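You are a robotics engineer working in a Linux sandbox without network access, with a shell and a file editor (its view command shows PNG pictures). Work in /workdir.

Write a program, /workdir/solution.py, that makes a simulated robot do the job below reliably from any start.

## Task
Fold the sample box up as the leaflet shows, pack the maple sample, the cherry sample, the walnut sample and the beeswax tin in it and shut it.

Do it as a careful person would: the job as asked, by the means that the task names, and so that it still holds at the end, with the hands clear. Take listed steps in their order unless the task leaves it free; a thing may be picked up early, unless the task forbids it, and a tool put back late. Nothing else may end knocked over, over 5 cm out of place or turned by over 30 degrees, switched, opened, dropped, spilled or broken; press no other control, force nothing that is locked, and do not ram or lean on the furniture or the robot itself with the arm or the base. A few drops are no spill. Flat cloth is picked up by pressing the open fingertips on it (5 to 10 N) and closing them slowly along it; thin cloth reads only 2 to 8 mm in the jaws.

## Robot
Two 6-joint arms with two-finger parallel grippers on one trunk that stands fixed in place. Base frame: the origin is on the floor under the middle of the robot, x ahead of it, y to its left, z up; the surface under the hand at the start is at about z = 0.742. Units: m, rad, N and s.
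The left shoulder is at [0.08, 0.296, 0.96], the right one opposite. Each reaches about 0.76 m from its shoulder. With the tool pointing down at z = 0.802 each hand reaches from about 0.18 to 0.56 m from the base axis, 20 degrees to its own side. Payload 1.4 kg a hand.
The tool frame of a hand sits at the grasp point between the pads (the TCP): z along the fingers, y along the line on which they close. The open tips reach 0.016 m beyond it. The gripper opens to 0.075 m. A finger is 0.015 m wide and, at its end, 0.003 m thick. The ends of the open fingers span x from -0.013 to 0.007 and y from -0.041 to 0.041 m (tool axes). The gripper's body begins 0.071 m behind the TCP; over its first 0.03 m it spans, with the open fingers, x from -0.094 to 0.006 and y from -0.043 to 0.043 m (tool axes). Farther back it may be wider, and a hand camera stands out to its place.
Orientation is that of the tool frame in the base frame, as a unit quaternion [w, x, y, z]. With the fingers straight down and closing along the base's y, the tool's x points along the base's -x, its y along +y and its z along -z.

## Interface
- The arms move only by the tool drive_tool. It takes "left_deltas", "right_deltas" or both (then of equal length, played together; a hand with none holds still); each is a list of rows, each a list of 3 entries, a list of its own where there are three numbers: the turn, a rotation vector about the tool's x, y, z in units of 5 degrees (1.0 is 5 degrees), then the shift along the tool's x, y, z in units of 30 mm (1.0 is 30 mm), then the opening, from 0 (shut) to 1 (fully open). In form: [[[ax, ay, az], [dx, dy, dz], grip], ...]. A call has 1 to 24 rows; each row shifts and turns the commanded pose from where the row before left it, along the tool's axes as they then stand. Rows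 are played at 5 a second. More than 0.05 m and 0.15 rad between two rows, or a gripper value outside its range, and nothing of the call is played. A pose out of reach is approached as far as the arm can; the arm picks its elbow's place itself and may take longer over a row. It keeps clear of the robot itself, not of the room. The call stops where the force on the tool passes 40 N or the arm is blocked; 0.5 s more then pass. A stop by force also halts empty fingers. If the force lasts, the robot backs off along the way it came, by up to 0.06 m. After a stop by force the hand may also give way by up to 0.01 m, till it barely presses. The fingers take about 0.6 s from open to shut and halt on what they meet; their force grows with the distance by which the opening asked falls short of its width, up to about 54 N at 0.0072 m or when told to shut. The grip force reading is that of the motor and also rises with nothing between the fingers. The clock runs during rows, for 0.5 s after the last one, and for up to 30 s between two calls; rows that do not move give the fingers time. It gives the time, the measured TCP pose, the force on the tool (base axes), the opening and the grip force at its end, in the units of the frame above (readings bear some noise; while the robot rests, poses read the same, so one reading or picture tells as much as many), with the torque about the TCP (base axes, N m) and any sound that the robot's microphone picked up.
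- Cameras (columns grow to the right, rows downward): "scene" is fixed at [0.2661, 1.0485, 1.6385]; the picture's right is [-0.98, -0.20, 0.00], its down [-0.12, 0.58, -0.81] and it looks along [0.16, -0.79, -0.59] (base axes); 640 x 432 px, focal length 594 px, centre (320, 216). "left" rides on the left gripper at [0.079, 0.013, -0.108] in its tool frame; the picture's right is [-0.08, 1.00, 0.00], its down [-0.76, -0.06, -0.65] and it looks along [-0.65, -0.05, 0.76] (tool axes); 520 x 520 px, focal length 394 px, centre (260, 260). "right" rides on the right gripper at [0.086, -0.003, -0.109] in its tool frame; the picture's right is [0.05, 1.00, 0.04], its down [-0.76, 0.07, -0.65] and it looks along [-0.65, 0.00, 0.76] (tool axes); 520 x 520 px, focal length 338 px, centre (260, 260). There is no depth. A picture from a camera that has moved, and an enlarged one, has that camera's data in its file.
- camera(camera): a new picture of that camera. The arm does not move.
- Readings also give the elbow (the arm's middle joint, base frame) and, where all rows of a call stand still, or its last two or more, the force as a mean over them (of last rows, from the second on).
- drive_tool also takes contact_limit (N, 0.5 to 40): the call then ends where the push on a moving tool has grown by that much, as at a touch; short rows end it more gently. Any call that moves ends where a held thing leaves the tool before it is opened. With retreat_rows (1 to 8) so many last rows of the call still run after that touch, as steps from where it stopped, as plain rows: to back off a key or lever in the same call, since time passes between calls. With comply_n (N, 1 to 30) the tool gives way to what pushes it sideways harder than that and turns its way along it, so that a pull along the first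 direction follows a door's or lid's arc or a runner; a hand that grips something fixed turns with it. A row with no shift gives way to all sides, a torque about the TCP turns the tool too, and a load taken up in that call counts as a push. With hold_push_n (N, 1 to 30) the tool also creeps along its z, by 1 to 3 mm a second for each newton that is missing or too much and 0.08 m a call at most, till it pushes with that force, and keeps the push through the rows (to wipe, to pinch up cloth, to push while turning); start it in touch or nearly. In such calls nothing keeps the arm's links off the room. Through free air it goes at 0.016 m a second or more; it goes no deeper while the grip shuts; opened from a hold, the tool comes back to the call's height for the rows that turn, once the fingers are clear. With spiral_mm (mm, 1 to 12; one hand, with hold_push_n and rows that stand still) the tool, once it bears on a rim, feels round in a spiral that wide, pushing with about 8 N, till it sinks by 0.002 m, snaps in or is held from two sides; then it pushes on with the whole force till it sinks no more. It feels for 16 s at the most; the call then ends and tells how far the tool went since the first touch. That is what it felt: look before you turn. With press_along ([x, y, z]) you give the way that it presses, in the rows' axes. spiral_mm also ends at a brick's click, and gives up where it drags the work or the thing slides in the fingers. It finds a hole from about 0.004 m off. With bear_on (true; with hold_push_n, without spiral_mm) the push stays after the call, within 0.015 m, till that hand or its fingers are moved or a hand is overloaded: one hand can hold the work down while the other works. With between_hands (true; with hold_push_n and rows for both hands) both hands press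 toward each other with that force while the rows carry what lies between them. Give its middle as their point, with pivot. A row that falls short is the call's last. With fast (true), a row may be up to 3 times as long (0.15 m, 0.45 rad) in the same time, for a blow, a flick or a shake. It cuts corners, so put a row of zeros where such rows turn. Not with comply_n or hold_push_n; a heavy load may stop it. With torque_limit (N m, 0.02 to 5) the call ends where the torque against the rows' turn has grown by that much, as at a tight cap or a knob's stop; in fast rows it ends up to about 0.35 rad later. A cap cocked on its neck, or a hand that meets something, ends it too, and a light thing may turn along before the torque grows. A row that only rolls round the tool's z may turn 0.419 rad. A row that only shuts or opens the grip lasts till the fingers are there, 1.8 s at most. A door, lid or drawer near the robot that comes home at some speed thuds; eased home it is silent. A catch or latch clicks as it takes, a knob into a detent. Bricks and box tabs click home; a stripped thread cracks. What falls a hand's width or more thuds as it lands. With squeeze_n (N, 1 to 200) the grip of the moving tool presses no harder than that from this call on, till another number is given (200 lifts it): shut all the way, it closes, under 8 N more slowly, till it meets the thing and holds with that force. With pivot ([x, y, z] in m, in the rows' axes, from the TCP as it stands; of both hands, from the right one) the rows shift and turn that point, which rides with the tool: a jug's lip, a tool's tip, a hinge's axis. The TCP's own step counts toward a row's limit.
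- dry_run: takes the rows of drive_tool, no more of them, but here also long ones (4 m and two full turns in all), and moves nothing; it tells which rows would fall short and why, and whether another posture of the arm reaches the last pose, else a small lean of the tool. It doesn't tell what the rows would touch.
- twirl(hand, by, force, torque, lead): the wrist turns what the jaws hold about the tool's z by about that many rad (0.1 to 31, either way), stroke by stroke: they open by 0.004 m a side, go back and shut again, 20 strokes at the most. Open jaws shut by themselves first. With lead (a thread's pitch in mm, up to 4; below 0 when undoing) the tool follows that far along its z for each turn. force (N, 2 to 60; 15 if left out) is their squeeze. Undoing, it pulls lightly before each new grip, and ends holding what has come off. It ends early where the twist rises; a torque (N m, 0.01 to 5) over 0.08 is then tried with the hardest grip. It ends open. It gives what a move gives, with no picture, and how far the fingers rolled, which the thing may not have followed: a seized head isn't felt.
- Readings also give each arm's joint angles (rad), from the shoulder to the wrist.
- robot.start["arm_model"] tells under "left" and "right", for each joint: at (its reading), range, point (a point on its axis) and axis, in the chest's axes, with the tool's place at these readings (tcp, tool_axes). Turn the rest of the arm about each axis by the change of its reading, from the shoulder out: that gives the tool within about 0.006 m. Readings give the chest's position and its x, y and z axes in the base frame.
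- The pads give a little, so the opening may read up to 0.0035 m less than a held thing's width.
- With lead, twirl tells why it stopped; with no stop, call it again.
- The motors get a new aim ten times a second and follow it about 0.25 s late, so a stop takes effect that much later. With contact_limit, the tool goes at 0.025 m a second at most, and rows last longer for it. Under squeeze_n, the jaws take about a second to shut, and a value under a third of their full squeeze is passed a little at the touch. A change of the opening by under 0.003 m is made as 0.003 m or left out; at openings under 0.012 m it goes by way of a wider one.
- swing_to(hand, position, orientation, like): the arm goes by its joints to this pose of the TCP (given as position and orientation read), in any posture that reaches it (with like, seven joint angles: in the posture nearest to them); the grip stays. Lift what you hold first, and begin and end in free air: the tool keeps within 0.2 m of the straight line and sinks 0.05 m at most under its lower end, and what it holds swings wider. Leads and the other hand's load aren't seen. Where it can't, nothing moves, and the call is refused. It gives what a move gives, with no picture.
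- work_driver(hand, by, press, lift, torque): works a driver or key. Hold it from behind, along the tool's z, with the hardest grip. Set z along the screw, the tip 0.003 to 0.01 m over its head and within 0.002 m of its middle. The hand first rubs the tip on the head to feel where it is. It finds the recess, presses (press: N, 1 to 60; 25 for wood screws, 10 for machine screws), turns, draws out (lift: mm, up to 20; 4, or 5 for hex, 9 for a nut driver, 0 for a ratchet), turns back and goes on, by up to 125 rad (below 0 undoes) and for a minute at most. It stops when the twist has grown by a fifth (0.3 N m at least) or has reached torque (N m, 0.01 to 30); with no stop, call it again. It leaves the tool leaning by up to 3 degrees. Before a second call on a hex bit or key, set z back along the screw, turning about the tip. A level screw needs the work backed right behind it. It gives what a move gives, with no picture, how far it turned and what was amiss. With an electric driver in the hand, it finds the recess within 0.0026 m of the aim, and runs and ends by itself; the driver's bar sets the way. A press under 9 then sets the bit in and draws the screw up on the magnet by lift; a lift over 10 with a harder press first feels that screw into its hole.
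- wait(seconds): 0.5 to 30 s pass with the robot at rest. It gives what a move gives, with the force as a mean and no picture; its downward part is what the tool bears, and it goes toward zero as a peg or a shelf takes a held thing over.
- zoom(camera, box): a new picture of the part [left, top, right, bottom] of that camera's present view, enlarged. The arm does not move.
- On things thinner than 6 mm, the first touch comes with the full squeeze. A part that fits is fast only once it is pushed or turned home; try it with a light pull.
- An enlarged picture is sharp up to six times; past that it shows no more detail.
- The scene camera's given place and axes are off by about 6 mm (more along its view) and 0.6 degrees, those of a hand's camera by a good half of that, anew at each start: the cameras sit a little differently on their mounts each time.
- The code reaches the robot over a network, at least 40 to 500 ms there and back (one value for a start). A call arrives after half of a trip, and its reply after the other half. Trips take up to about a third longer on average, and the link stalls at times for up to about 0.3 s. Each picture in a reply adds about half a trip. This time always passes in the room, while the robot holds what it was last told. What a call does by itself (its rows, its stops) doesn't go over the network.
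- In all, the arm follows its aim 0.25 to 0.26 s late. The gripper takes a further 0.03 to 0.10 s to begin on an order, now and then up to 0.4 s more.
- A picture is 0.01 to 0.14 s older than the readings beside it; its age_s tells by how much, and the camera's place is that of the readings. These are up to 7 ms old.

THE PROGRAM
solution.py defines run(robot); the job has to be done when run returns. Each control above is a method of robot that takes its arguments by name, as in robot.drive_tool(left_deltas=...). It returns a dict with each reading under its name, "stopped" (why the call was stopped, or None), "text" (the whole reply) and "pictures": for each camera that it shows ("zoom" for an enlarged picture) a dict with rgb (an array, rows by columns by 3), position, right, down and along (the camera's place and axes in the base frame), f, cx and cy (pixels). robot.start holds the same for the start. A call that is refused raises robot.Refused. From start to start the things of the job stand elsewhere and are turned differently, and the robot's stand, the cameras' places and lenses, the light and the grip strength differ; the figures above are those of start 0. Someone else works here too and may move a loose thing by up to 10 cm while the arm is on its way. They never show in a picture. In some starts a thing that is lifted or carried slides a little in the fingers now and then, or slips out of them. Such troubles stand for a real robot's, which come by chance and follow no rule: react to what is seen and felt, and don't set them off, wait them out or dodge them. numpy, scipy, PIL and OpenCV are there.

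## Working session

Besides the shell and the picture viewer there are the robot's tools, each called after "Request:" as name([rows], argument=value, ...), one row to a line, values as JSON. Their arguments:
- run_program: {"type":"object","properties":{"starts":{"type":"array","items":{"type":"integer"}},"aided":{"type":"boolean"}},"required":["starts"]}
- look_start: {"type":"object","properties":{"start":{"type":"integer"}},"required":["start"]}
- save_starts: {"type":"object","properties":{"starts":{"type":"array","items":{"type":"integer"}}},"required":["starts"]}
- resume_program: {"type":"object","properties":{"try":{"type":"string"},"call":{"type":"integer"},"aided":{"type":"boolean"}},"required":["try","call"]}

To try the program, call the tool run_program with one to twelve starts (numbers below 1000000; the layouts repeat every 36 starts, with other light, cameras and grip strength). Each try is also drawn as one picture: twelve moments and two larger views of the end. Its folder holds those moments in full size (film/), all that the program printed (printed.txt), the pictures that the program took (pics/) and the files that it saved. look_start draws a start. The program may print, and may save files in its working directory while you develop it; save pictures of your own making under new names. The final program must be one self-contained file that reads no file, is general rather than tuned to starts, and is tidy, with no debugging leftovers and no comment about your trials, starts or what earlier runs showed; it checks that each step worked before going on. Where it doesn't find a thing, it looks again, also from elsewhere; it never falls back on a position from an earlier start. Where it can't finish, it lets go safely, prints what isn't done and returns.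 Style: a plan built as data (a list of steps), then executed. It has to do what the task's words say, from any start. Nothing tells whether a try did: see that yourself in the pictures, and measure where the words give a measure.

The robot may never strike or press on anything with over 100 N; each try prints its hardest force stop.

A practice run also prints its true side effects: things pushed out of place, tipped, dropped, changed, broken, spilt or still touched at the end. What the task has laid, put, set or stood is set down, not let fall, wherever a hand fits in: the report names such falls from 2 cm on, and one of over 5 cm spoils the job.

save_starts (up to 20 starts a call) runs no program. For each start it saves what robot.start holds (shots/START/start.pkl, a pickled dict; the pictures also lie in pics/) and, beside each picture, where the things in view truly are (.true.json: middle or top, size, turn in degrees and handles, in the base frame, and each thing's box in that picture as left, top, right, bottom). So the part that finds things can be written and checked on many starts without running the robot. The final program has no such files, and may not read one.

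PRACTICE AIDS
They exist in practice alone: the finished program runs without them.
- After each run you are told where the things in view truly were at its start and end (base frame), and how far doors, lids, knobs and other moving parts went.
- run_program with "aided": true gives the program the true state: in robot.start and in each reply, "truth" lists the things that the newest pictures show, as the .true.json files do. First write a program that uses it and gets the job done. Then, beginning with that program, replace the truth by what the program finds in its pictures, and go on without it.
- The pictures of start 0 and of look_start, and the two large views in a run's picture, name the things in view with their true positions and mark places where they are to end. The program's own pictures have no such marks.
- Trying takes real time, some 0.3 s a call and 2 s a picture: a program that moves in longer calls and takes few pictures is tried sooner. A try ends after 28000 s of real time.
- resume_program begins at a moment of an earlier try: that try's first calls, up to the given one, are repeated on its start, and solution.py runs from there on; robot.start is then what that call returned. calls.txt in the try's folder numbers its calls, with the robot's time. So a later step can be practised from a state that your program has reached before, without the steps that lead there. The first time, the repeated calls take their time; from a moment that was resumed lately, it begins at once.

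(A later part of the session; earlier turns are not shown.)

```bash
cd /workdir && ./out 150 200
```

```text
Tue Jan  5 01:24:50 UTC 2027
/workdir/runs/079_start39
STEP 4 fold up the near side
   work cost 17 room 0.92 at (122 -68 0) lean 10 z (-5 17) q (19 7 137 34 79 107) q3>103 
   hold cost 22 room 1.00 at (-0 60 2) lean 10 z (4 -17) q (36 53 70 49 79 35) q3>66 apart 35 total 39
  [169] watch  fit 345/349 moved [-0. -1.] 0.0 err [-6. -2.  3.] tilt 0
    down r aim [ 86.5 -68.    2.4] is [ 90.6 -70.3  -0.3] F [-2.5 -0.7  9. ] push [ 0.7 -0.6 -9.2] g70.1
  [176] watch ns=1(0.0)[26/26] fit 374/379 moved [0. 1.] 0.0 err [-6. -1.  3.] tilt 0
    down r aim [ 86.5 -68.    2.4] is [ 90.3 -70.6  -0.2] F [-1.6 -0.3  7.2] push [ 0.5 -0.3 -9.9] g69.6
  [182] watch ns=1(0.0)[26/26] fit 371/376 moved [ 0. -0.] 0.0 err [-6. -1.  3.] tilt 0
    down r aim [ 86.5 -68.    2.4] is [ 90.6 -70.7  -0.5] F [-0.  -1.8 10.3] push [ 0.4 -0.4 -9.9] g70.3
  [188] watch ns=1(0.0)[26/26] fit 375/379 moved [-0.  0.] 0.0 err [-6. -1.  3.] tilt 0
    down r aim [ 86.5 -68.    2.4] is [ 90.7 -71.8  -0.3] F [-1.1 -0.2 10.9] push [  0.3   0.1 -10.8] g70.1
  [194] watch ns=1(0.0)[26/26] fit 372/376 moved [ 0. -0.] 0.0 err [-6. -1.  3.] tilt 0
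    down r aim [ 86.5 -68.    2.4] is [ 89.9 -71.2  -0.5] F [-1.1 -0.6 10.2] push [  0.4  -0.2 -10.2] g70.3
     pry 0.0494 [ 97.4 -70.5   4. ] 0.041 18.6 [40.9, 0.0, 0.0]
  [201] watch ns=15(15.5)[26/26] fit 360/365 moved [1. 0.] 0.2 err [-5. -1.  3.] tilt 0
    60 r aim [123.  -68.   30.3] is [125.  -69.3  28.5] F [ 2.5  0.5 -2.7] push [-3.4 -0.3  1.8] g44.6
  [216] peak: lbe=-37.9 lfe=-38 ls=149.3 box [0.414, -0.07, 0.746] 4.0 tilt 0
  [220] watch ns=86(87.1)[34/42] nfe=-16(-16.5)[25/28] nbe=-15(-17.2)[10/19] fit 344/378 moved [3. 1.] 1.4 err [-6. -1.  3.] tilt 0
CHECKPOINT s4 call 220 clock 540.3
   (198 s) lbe=-17.2 lfe=-16.5 ls=87.1 box [0.414, -0.07, 0.746] 4.0 tilt 0
STEP 5 fold up the far side
   work cost 28 room 0.92 at (-122 -68 0) lean 10 z (5 17) q (11 58 56 65 79 98) q3>54 
   hold cost 24 room 1.00 at (35 60 2) lean 10 z (-11 -13) q (40 37 99 29 87 81) q3>96 apart 33 total 52
  [227] watch  fit 346/395 moved [-0.  0.] 0.0 err [-5. -0.  3.] tilt 0
    down r aim [-86.5 -68.    2.4] is [-84.6 -71.   -0.5] F [ 1.8 -1.7 11.7] push [  0.2   0.2 -10.9] g70.1
     pry 0.0506 [-85.6 -72.1  -3.9] 0.043 0.0 [7.0, 0.0, 0.0]
  [235] watch fs=10(7.0)[72/72] fit 422/464 moved [-0.  0.] -0.2 err [-6. -0.  3.] tilt 0
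    60 r aim [-123.4  -68.    30.3] is [-96.7 -71.1  21.3] F [-9.4  1.6 -3.1] push [0.8 0.5 0.8] g44.9
  [240] peak: lbe=-17.2 lfe=-16.5 ls=86.9 rs=8.4 box [0.407, -0.07, 0.746] 1.0 tilt 0
  [244] watch fs=12(8.4)[77/77] ffe=-1(0.0)[30/36] fbe=0(0.0)[46/46] fit 389/426 moved [-7. -1.] -2.5 err [-5. -1.  3.] tilt 0
    60 r aim [-122.9  -68.    30.3] is [-94.6 -69.3  21.9] F [-2.7  0.2 -1.1] push [ 0.8 -0.1  0.9] g44.2
  [249] peak: lbe=-17.2 lfe=-16.5 ls=86.8 rs=8.7 box [0.401, -0.071, 0.746] -1.0 tilt 0
  [253] watch ns=84(86.8)[14/28] fs=12(8.7)[75/75] ffe=-1(0.0)[28/34] fbe=0(0.0)[46/46] fit 386/421 moved [-6. -0.] -2.3 err [-6. -0.  3.] tilt 0
    60 r aim [-123.4  -68.    30.3] is [-128.4  -73.6   26.1] F [-7.5 -0.7 -1.8] push [ 5.3 -0.2  2.1] g45.1
  [263] peak: lbe=-17.1 ls=86.7 rbe=-47.2 rfe=-42.4 rs=151.6 box [0.394, -0.071, 0.746] -4.0 tilt 0
  [267] watch ns=82(86.7)[16/31] nbe=-14(-17.1)[14/28] fs=84(84.9)[51/60] ffe=-18(-19.5)[5/18] fbe=-21(-22.1)[31/36] fit 310/370 moved [-8. -1.] -2.8 err [-7. -1.  3.] tilt 0
  [284] peak: lbe=-17.1 ls=86.7 rbe=-45.4 rfe=-38.7 rs=150.9 box [0.394, -0.071, 0.746] -4.0 tilt 0
  [288] watch ns=82(86.7)[16/31] nbe=-14(-17.1)[17/29] fs=88(89.5)[44/49] ffe=-19(-20.2)[4/17] fbe=-22(-23.1)[28/36] fit 303/359 moved [-0.  0.] -0.1 err [-7. -1.  3.] tilt 0
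CHECKPOINT s5 call 288 clock 695.2
   (211 s) lbe=-17.1 ls=86.7 rbe=-23.1 rfe=-20.2 rs=89.5 box [0.394, -0.071, 0.746] -4.0 tilt 0
STEP 6 turn in the far front ear
   work cost 0 room 1.00 at (-110 -126 27) lean 2 z (-4 -0) q (18 45 74 59 90 -68) q3>74 
   hold cost 6 room 1.00 at (-0 160 2) lean 0 z (-0 0) q (28 43 88 45 88 38) q3>85 apart 45 total 6
  [295] watch  fit 289/350 moved [1. 1.] 0.0 err [-6.  0.  3.] tilt 0
     r aim [-78.5 -31.   25.9] is [-78.1 -31.8  25. ] F [ 1.4 -0.2 -0.8] push [ 0.5 -0.4  0.7] g4.6
       [ 0.  -0.4  0.1] lbe=-17.1 rbe=-23.1 rfe=156.4 rs=89.2 box [0.394, -0.071, 0.747] -4.0 tilt 0
  [301] watch fs=86(87.3)[28/29] ffe=83(81.7)[26/28] fit 300/318 moved [-0. -1.] 0.1 err [-6. -1.  2.] tilt 0
CHECKPOINT s6 call 301 clock 737.4
   (59 s) lbe=-17.1 rbe=-23.1 rfe=81.7 rs=87.3 box [0.394, -0.071, 0.747] -4.0 tilt 0
STEP 7 turn in the near front ear
   work cost 0 room 1.00 at (106 -108 27) lean 2 z (4 0) q (20 3 135 44 88 114) q3>109 
   hold cost 4 room 1.00 at (-0 160 2) lean 0 z (-0 0) q (33 45 84 47 88 -3) q3>80 apart 52 total 4
  [308] watch  fit 266/292 moved [2. 0.] -0.2 err [-4. -0.  3.] tilt 0
     r aim [ 84.6 -47.9  26.1] is [ 82.7 -46.4  26.3] F [-1.2  0.5  1. ] push [ 0.  -0.4 -0.1] g5.5
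       [ 0.6 -0.2 -0.6] lbe=-17.1 lfe=153.3 ls=91.7 rbe=-23.1 box [0.393, -0.071, 0.746] -4.0 tilt 0
  [314] watch ns=86(87.4)[36/51] nfe=73(72.1)[16/19] fit 363/408 moved [-2. -1.] -0.2 err [-5. -1.  3.] tilt 0
     r aim [ 89.9 -46.5  26.3] is [ 87.2 -46.2  24.9] F [-1.1  1.1 -0.1] push [ 0.5 -0.4  1.6] g5.8
       [ 0.7 -0.8 -0.9] lbe=-17.1 lfe=161.7 ls=85.7 rbe=-23 box [0.395, -0.073, 0.747] -3.0 tilt 0
  [319] watch ns=79(79.3)[17/33] nfe=89(88.2)[13/18] fit 334/383 moved [ 1. -2.] 0.7 err [-7. -1.  2.] tilt 0
CHECKPOINT s7 call 319 clock 799.2
   (90 s) lbe=-17.1 lfe=88.2 ls=79.3 rbe=-23 box [0.395, -0.073, 0.747] -3.0 tilt 0
STEP 8 roll the front wall over the ears and lock it
   work cost 21 room 0.80 at (0 -159 1) lean 20 z (-34 5) q (12 13 126 21 95 15) q3>111 
   hold cost 34 room 1.00 at (35 60 2) lean 20 z (-25 -23) q (41 30 116 10 86 81) q3>113 apart 42 total 55
  [325] watch  fit 423/493 moved [ 1. -0.] 0.2 err [-5. -3.  3.] tilt 0
    down r aim [   0.  -122.5    3.2] is [   2.3 -127.5    2.3] F [-1.8  2.5 10.6] push [ -0.2   1.1 -13.3] g73.2
  [332] watch wt=-0(-0.3)[2/2] fit 402/463 moved [-1.  1.] -0.1 err [-5. -1.  3.] tilt 0
    down r aim [   0.  -122.5    3.2] is [   2.7 -127.4    2.2] F [ 2.   0.3 10.1] push [ -0.1   1.  -13.2] g73.9
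  [338] watch wt=-0(-0.3)[2/2] fit 406/465 moved [-0.  0.] -0.0 err [-6. -1.  3.] tilt 0
    down r aim [   0.  -122.5    3.2] is [   0.6 -126.8    2.3] F [-3.2  2.3  9. ] push [  0.1   0.8 -12.6] g73.7
  [344] watch wt=0(0.1)[2/2] fit 405/464 moved [0. 0.] 0.0 err [-5. -1.  3.] tilt 0
    down r aim [   0.  -122.5    3.2] is [   2.  -127.9    2.3] F [-2.   1.2  9.2] push [ -0.2   1.2 -13.6] g73.4
  [350] watch wt=1(-0.1)[2/2] fit 403/463 moved [-1. -0.] -0.0 err [-6. -1.  3.] tilt 0
CHECKPOINT pried call 350 clock 890.7
     up [-51.   73.4] g60.7 [ 0.1  0.1 -0.4] lbe=-17.1 lfe=88.2 ls=79.3 rfe=81.6 rs=87.3 box [0.394, -0.072, 0.746] -3.0 tilt 0
      [-50.2  58.3] g66.7 [ 0.3  0.1 -0.4] lbe=-17.1 lfe=88.2 ls=79.3 rfe=81.6 rs=87.3 box [0.394, -0.072, 0.746] -3.0 tilt 0
      [-51.2  42.2] g66.7 [ 0.8 -0.3  0.9] lbe=-17.1 lfe=88.2 ls=79.3 rfe=81.6 rs=87.3 box [0.394, -0.072, 0.746] -3.0 tilt 0
      [-58.   23.5] g66.7 [ 0.7 -0.1  0.7] lbe=-17.1 lfe=88.2 ls=79.3 rfe=81.6 rs=87.3 box [0.394, -0.072, 0.746] -3.0 tilt 0
     down [-66.9   1.6] g26.6 [ 0.2  0.3 -0.6] lbe=-17.1 lfe=88.2 ls=79.3 rfe=81.6 rs=87.3 box [0.394, -0.072, 0.746] -3.0 tilt 0
     shut [-69.6  14.9] g0.0 [0.6 0.2 1.1] lbe=-17.1 lfe=88.2 ls=79.3 rfe=81.6 rs=87.3 box [0.394, -0.072, 0.746] -3.0 tilt 0
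     locked 0 [-77.8 101.2] g0.0 [0.4 0.1 0.6] lbe=-17.1 lfe=88.2 ls=79.3 rfe=81.6 rs=87.3 box [0.394, -0.072, 0.746] -3.0 tilt 0
  [366] watch fw=90(0.0)[8/36] wt=90(-0.1)[24/92] iw=90(-0.0)[7/40] ns=90(79.3)[0/12] ffe=90(81.6)[0/0] fit 356/554 moved [ 1. -5.] 0.5 err [-5. -6.  3.] tilt 0
CHECKPOINT s8 call 366 clock 932.7
   (171 s) lbe=-17.1 lfe=88.2 ls=79.3 rfe=81.6 rs=87.3 box [0.394, -0.072, 0.746] -3.0 tilt 0
```

```bash
cd /workdir && ls && wc -l src/*.py && cat mk && cat src/ORDER
```

```text
exp
mk
out
outs
pics
runs
shots
solution.py
src
start0
tools
    80 src/arm.py
   217 src/carton.py
    81 src/dev.py
    60 src/dev0.py
   335 src/fold.py
     4 src/head.py
   155 src/items.py
   218 src/job.py
    88 src/job0.py
   141 src/kin.py
   166 src/pack.py
    33 src/plan.py
   269 src/rig.py
   205 src/see.py
   110 src/space.py
   158 src/survey.py
  2320 total
#!/bin/bash
cd /workdir/src; cat head.py $(cat ORDER) dev.py ../exp/$1.py > ../solution.py; date; [ -n "$2" ] && python3 ../tools/dry.py $3
true
kin.py see.py arm.py rig.py space.py items.py carton.py job.py survey.py fold.py pack.py plan.py
```

```bash
cd /workdir && cat src/arm.py src/rig.py
```

```text
# ---------------------------------------------------------------- arms

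# Kinds of error between an arm's readings and its true place: slots and usual size.
OFFSET, GAIN, SAG, PLAY, FOOT, MOUNT, LENGTH = (slice(6 * k, 6 * k + 6) for k in range(7))
ERROR_SPREAD = np.concatenate([
    np.radians([1.0, 1.0, 1.0, 2.5, 2.5, 2.5]),
    [0.006] * 6,
    np.radians([0.01, 0.08, 0.08, 0.3, 0.3, 0.01]),
    np.radians([0.05, 0.01, 0.01, 0.08, 0.08, 0.08]),
    [0.005] * 3, np.radians([1.0, 1.2, 0.3]),
    [0.003] * 3, np.radians([0.4] * 3),
    [0.003] * 6])
ERROR_USUAL = np.zeros(len(ERROR_SPREAD))
ERROR_USUAL[SAG] = np.radians([0, 0.05, 0.05, 0.25, 0.25, 0])
ERROR_USUAL[PLAY] = np.radians([0.13, 0, 0, 0.12, 0.12, 0.05])
LINK_WEIGHTS = vec(0, 14, 10, 4.5, 4, 7)
CARRIES = np.triu(np.ones((6, 6)))
STIFFNESS = vec(80, 80, 80, 10, 10, 10)
FRICTION = vec(0.4, 0.6, 0.6, 0.06, 0.06, 0.06)
DEAD_BAND = 0.004


class Arm:
    """One arm: where its tool truly is for given motor angles, and the reverse."""

    def __init__(self, start, hand):
        self.hand = hand
        self.side = 1 if hand == "left" else -1
        self.chain = Chain(start, hand)
        self.errors = ERROR_USUAL.copy()
        self.mount = inverse(read_pose(start, hand)) @ camera_pose(start["pictures"][hand])
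        self.sent = read_pose(start, hand)
        self.aim = self.chain.solve(self.sent, read_joints(start, hand))[0]
        self.grip = min(1.0, start[hand + "_finger_gap"] / 0.0745)
        self.load, self.drift = np.zeros(6), np.zeros(6)
        self.held = np.zeros((0, 4))
        self.adrift = False

    def restart(self, q):
        """Takes these motor angles for the command, after the robot has set it by itself."""
        self.aim, self.sent, self.load, self.adrift = q, self.chain.forward(q), np.zeros(6), True

    def frames(self, q, errors=None, swing=0.0):
        """True pose of the tool, true joint points and axes."""
        e = self.errors if errors is None else errors
        T, points, axes = self.chain.frames(q)
        middles = (points + np.vstack([points[1:], apply(T, (-0.04, 0, -0.05))])) / 2
        lever = CARRIES @ (middles * LINK_WEIGHTS[:, None]) - points * (CARRIES @ LINK_WEIGHTS)[:, None]
        load = lever[:, 0] * axes[:, 1] - lever[:, 1] * axes[:, 0]
        lean = np.tanh(load / 0.05)
        lean[0] = -swing
        bent = q + e[OFFSET] + e[GAIN] * (q - vec(0.5, 0.6, 1.4, 1, 1.5, 0)) + e[SAG] * load + e[PLAY] * lean
        T, points, axes = self.chain.frames(bent)
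        T[:3, 3] += e[LENGTH] @ np.diff(np.vstack([points, T[:3, 3]]), axis=0)
        foot = about(points[0], rot(e[FOOT][3:]))
        foot[:3, 3] += e[FOOT][:3]
        return foot @ T, apply(foot, points), axes @ foot[:3, :3].T

    def tool(self, q):
        return self.frames(q)[0]

    def beyond(self, q, load):
        """The motor angles to ask for so that the soft joints stay at q while the tool exerts a load."""
        return q + self.chain.jacobian(q)[1].T @ load / STIFFNESS

    def camera_on_tool(self, errors=None):
        e = (self.errors if errors is None else errors)[MOUNT]
        return self.mount @ pose(rot(e[3:]), e[:3])

    def solve(self, goal, seed, margin=0.02):
        """Motor angles that bring the tool truly to the pose, and what is left over (m)."""
        q, miss = np.array(seed, float), 0.0
        for _ in range(4):
            before = q
            q, miss = self.chain.solve(goal @ inverse(self.tool(q)) @ self.chain.forward(q), q, margin)
            if np.abs(q - before).max() < 4e-3:
                break
        return q, miss


# ---------------------------------------------------------------- the robot

class Failure(Exception):
    """A step can't be done."""


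class Halt(Failure):
    """The robot has ended a move early."""


def tool_axes(along, x_hint):
    """Orientation with the fingers along a direction and the camera's side toward another."""
    z = unit(along)
    x = unit(np.asarray(x_hint, float) - z * (z @ x_hint))
    return np.column_stack([x, np.cross(z, x), z])


class Goal:
    """A true pose of a tool, with the force that it exerts there at one of its points and the jaws' gap."""

    def __init__(self, place, force=(0, 0, 0), point=(0, 0, 0), opening=None, rows=1):
        self.pose, self.opening, self.rows = place, opening, rows
        self.load = np.concatenate([force, np.cross(place[:3, :3] @ point, force)])


class Rig:
    """Moves the arms to true poses and takes pictures from true places."""

    clicks = 0

    def __init__(self, robot):
        self.robot = robot
        self.reply = robot.start
        self.arms = {hand: Arm(robot.start, hand) for hand in HANDS}
        self.scene = View(robot.start["pictures"]["scene"], "scene")
        self.tints = dict.fromkeys(("scene", *HANDS), USUAL_TINT)

    def joints(self, hand):
        """The motor angles, sharpened by the finer reading of the tool's position."""
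        q = read_joints(self.reply, hand)
        T, J = self.arms[hand].chain.jacobian(q)
        return q + np.linalg.pinv(J[:3], 0.05) @ (self.reply[hand + "_position"] - T[:3, 3])

    def tool(self, hand):
        arm = self.arms[hand]
        return arm.frames(self.joints(hand), swing=arm.drift[0])[0]

    def aim(self, hand):
        return self.arms[hand].tool(self.arms[hand].aim)

    def gap(self, hand):
        return self.reply[hand + "_finger_gap"]

    def balls(self, hand):
        return arm_balls(self.arms[hand], self.joints(hand), self.gap(hand))

    def push(self, hand, point):
        """The force that a point of the tool exerts, from how far the joints trail their command."""
        arm, q = self.arms[hand], self.joints(hand)
        T, points, axes = arm.chain.frames(q)
        torques = STIFFNESS * (arm.chain.solve(arm.sent, q)[0] - q - arm.drift * DEAD_BAND)
        levers = np.cross(axes, apply(T, point) - points)
        return np.linalg.lstsq(levers / FRICTION[:, None], torques / FRICTION, rcond=None)[0]

    def cut_short(self, hand):
        """Whether the motors' effort shows that the robot has dropped the command that was sent."""
        arm, q = self.arms[hand], self.joints(hand)
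        T, J = arm.chain.jacobian(q)
        if np.linalg.norm(arm.sent[:3, 3] - T[:3, 3]) < (0.012 if arm.load.any() else 0.035):
            return False
        felt = -J.T @ np.concatenate([self.reply[hand + "_force"], self.reply[hand + "_wrist_torque"]])
        missing = STIFFNESS * (arm.chain.solve(arm.sent, q)[0] - q) - felt
        weights = np.linalg.inv(J.T * np.repeat((1.5, 0.05), 3) ** 2 @ J + np.diag(FRICTION ** 2))
        return missing @ weights @ missing > felt @ weights @ felt + 40

    def play(self, paths, **options):
        """Plays lists of (motor angles, load, opening), aiming beyond them by what the joints give under the load."""
        rows = {hand: [] for hand in paths}
        for k in range(max(map(len, paths.values()))):
            ahead, parts = {}, 1
            for hand, path in paths.items():
                arm = self.arms[hand]
                q, arm.load, arm.grip = path[min(k, len(path) - 1)]
                arm.drift, arm.aim = np.clip(arm.drift + (q - arm.aim) / 0.006, -1, 1), q
                ahead[hand] = arm.chain.forward(arm.beyond(q, arm.load) + arm.drift * DEAD_BAND)
                shift, angle = np.linalg.norm(difference(arm.sent, ahead[hand]).reshape(2, 3), axis=1)
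                parts = max(parts, 1 + int(shift / 0.0499), 1 + int(angle / 0.1499))
            for hand, T in ahead.items():
                arm = self.arms[hand]
                for left in range(parts, 0, -1):
                    step = inverse(arm.sent) @ blend(arm.sent, T, 1 / left)
                    arm.sent = T if left == 1 else arm.sent @ step
                    rows[hand].append(([np.round(rotvec_of(step[:3, :3]) / np.radians(5), 6).tolist(),
                                        np.round(step[:3, 3] / 0.03, 6).tolist(), float(arm.grip)], arm.sent))
        for first in range(0, len(rows[hand]), 24):
            for hand in rows:
                options[hand + "_deltas"], sent = map(list, zip(*rows[hand][first:first + 24]))
                self.arms[hand].sent = sent[-1]
            before = {hand: self.joints(hand) for hand in HANDS if hand not in paths}
            self.reply = self.robot.drive_tool(**options)
            self.clicks += self.reply["text"].count("click")
            if self.reply["stopped"] or any(map(self.cut_short, HANDS)):
                self.resume(before)
                raise Halt("an arm was stopped on its way")
            if "out of reach" in self.reply["text"]:
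                for hand in paths:
                    self.arms[hand].restart(self.joints(hand))
                raise Halt("an arm has fallen short of its way")

    def resume(self, resting):
        """Takes up the commands after a stop, which drops them for both hands, so that a resting hand presses again."""
        self.reply, presses = self.robot.wait(seconds=1.0), {}
        for hand, arm in self.arms.items():
            if hand in resting and arm.load.any():
                presses[hand] = [(arm.aim, share * arm.load, arm.grip) for share in (0.3, 0.6, 0.8, 0.95)]
            arm.restart(resting.get(hand, self.joints(hand)))
        if presses:
            self.play(presses)

    def anchor(self, hand):
        """Makes a command that is only roughly known exact again. The hand has to be in free air."""
        arm = self.arms[hand]
        if arm.adrift and not arm.load.any():
            try:
                self.reply = self.robot.swing_to(
                    hand=hand, position=arm.sent[:3, 3].tolist(), like=self.reply[hand + "_joint angles"],
                    orientation=np.roll(Rotation.from_matrix(arm.sent[:3, :3]).as_quat(), 1).tolist())
                arm.adrift = bool(self.reply["stopped"])
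            except self.robot.Refused:
                pass
            if arm.adrift:
                arm.restart(self.joints(hand))

    def move(self, goals, speed=0.15, rest=0, **options):
        """Takes tools along straight lines through lists of goals, in step with each other."""
        goals = {hand: way if isinstance(way, list) else [way] for hand, way in goals.items()}
        paths = {hand: [(self.arms[hand].aim, self.arms[hand].load, self.arms[hand].grip)] for hand in goals}
        now = {hand: self.aim(hand) for hand in goals}
        for k in range(max(map(len, goals.values()))):
            ahead = {hand: way[k] for hand, way in goals.items() if k < len(way) and way[k] is not None}
            count = 1
            for hand, goal in ahead.items():
                step = difference(now[hand], goal.pose)
                count = max(count, goal.rows, int(np.ceil(max(
                    np.linalg.norm(step[:3]) / min(0.04, speed / 5), np.linalg.norm(step[3:]) / min(0.11, speed * 2),
                    np.linalg.norm(goal.load[:3] - paths[hand][-1][1][:3]) / 3))))
            for hand, path in paths.items():
                q, load, grip = path[-1]
                for share in np.arange(1, count + 1) / count:
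                    if hand not in ahead:
                        path.append(path[-1])
                        continue
                    goal = ahead[hand]
                    q, miss = self.arms[hand].solve(blend(now[hand], goal.pose, share), q)
                    if miss > 0.004:
                        raise Failure(f"the {hand} hand can't reach its way")
                    opening = grip if goal.opening is None else grip + (np.clip(goal.opening / 0.075, 0, 1) - grip) * share
                    path.append((q, load + (goal.load - load) * share, opening))
            now.update({hand: goal.pose for hand, goal in ahead.items()})
        self.play({hand: path[1:] + [path[-1]] * rest for hand, path in paths.items()}, **options)

    def swing(self, hand, stops):
        """Takes an arm through a list of motor angles."""
        arm, path = self.arms[hand], []
        fine = [a + (b - a) * share for a, b in zip([arm.aim] + stops, stops)
                for share in np.linspace(0, 1, 2 + int(np.abs(b - a).max() / 0.012))[1:]]
        T, q, previous = arm.sent, arm.aim, arm.aim
        for ahead in fine:
            step = difference(T, arm.chain.forward(ahead))
            if np.linalg.norm(step[:3]) > 0.046 or np.linalg.norm(step[3:]) > 0.14 or np.abs(ahead - q).max() > 0.17:
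                path.append(previous)
                T, q = arm.chain.forward(previous), previous
            previous = ahead
        self.play({hand: [(q, np.zeros(6), arm.grip) for q in path + [stops[-1]] * 3]})

    def look(self, hand):
        arm = self.arms[hand]
        picture = self.robot.camera(camera=hand)["pictures"][hand]
        view = View(picture, hand, self.tool(hand) @ arm.camera_on_tool(), self.tints[hand])
        view.joints, view.swing, view.gap = self.joints(hand), arm.drift[0], self.gap(hand)
        view.hide_solids(gripper_solids(view.gap), 6, arm.camera_on_tool())
        view.hide(self.balls(other_hand(hand)))
        return view

    def look_scene(self, points):
        """An enlarged picture of the part of the scene that holds these points."""
        pixels = self.scene.pixels(points)
        low = np.clip(pixels.min(axis=0) - 8, 0, self.scene.size - 60)
        high = np.clip(pixels.max(axis=0) + 8, low + 60, self.scene.size)
        reply = self.robot.zoom(camera="scene", box=[int(v) for v in (*low, *high)])
        view = View(reply["pictures"]["zoom"], "scene", self.scene.place, self.tints["scene"])
        view.hide(np.vstack([self.balls(hand) for hand in HANDS]))
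        return view


FINGER_MARK = vec(0.0048, 0, 0.0165) + 0.003 * vec(-0.84, 0, -0.54)
JOINT_SCATTER = np.radians([0.06, 0.04, 0.04, 0.07, 0.1, 0.12])


class Survey:
    """Sightings of the flat blank and the fingertips, and the arms' and cameras' errors that explain them."""

    def __init__(self, rig, blank):
        self.rig = rig
        self.blanks = [blank]
        self.sightings = []
        self.fingertips = {}
        self.scene_error = np.zeros(6)

    def add(self, view, found):
        seen, covariance = found
        covariance = covariance + np.diag(vec(2, 2, 2, 8, 8, 4) * 1e-4) ** 2
        if view.camera in HANDS:
            _, points, axes = self.rig.arms[view.camera].frames(view.joints)
            R = self.blanks[-1][:3, :3]
            J = np.vstack([(np.cross(axes, self.blanks[-1][:3, 3] - points) @ R).T, (axes @ R).T]) * JOINT_SCATTER
            covariance = covariance + J @ J.T
        self.sightings.append((view.without_picture(), len(self.blanks) - 1, seen, np.linalg.inv(np.linalg.cholesky(covariance))))

    def place_of(self, view, errors=None):
        """Where a picture was truly taken from."""
        if view.camera == "scene":
            return nudged(view.given, self.scene_error if errors is None else errors)
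        arm = self.rig.arms[view.camera]
        return arm.frames(view.joints, errors, view.swing)[0] @ arm.camera_on_tool(errors)

    def misses(self, camera, errors, blanks):
        if camera == "scene":
            out = [errors / vec(0.006, 0.006, 0.012, 0.01, 0.01, 0.01)]
        else:
            arm = self.rig.arms[camera]
            out = [(errors - ERROR_USUAL) / ERROR_SPREAD]
            if camera in self.fingertips:
                view, travel, tips = self.fingertips[camera]
                marks = view.pixels(FINGER_MARK + np.outer([-0.5, 0.5], EY) * travel, arm.camera_on_tool(errors))
                thickness = (tips[3] - tips[2]) / 2
                out.append((marks - [tips[0] + thickness, tips[1] - thickness]).ravel() / 0.4)
        for view, stage, seen, weights in self.sightings:
            if view.camera == camera:
                out.append(weights @ difference(np.eye(4), inverse(blanks[stage]) @ self.place_of(view, errors) @ seen))
        return np.concatenate(out)

    def solve(self):
        """Gauss-Newton over the blank's place and the errors of both arms and the scene camera."""
        def moved(step):
            return [nudged(blank, vec(u, v, step[0], 0, 0, angle))
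                    for blank, (u, v, angle) in zip(self.blanks, step[1:ends[0]].reshape(-1, 3))]
        errors = {"scene": self.scene_error, **{hand: arm.errors for hand, arm in self.rig.arms.items()}}
        ends = np.cumsum([1 + 3 * len(self.blanks)] + [len(e) for e in errors.values()])
        for _ in range(3):
            rows, values = [], []
            for (camera, e), first, last in zip(errors.items(), ends, ends[1:]):
                value = self.misses(camera, e, self.blanks)
                J = np.zeros((len(value), ends[-1]))
                J[:, :ends[0]] = np.array([self.misses(camera, e, moved(d)) - value for d in 1e-6 * np.eye(ends[0])]).T
                J[:, first:last] = np.array([self.misses(camera, e + d, self.blanks) - value
                                             for d in 1e-6 * np.eye(len(e))]).T
                trust = (1 + (value / 4) ** 2) ** -0.5
                rows.append(J * 1e6 * trust[:, None])
                values.append(value * trust)
            step = -np.linalg.lstsq(np.vstack(rows), np.concatenate(values), rcond=None)[0]
            self.blanks = moved(step)
            for e, first, last in zip(errors.values(), ends, ends[1:]):
                e += step[first:last]
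            if np.abs(step).max() < 2e-3:
                break
        self.rig.scene.place = nudged(self.rig.scene.given, self.scene_error)
```

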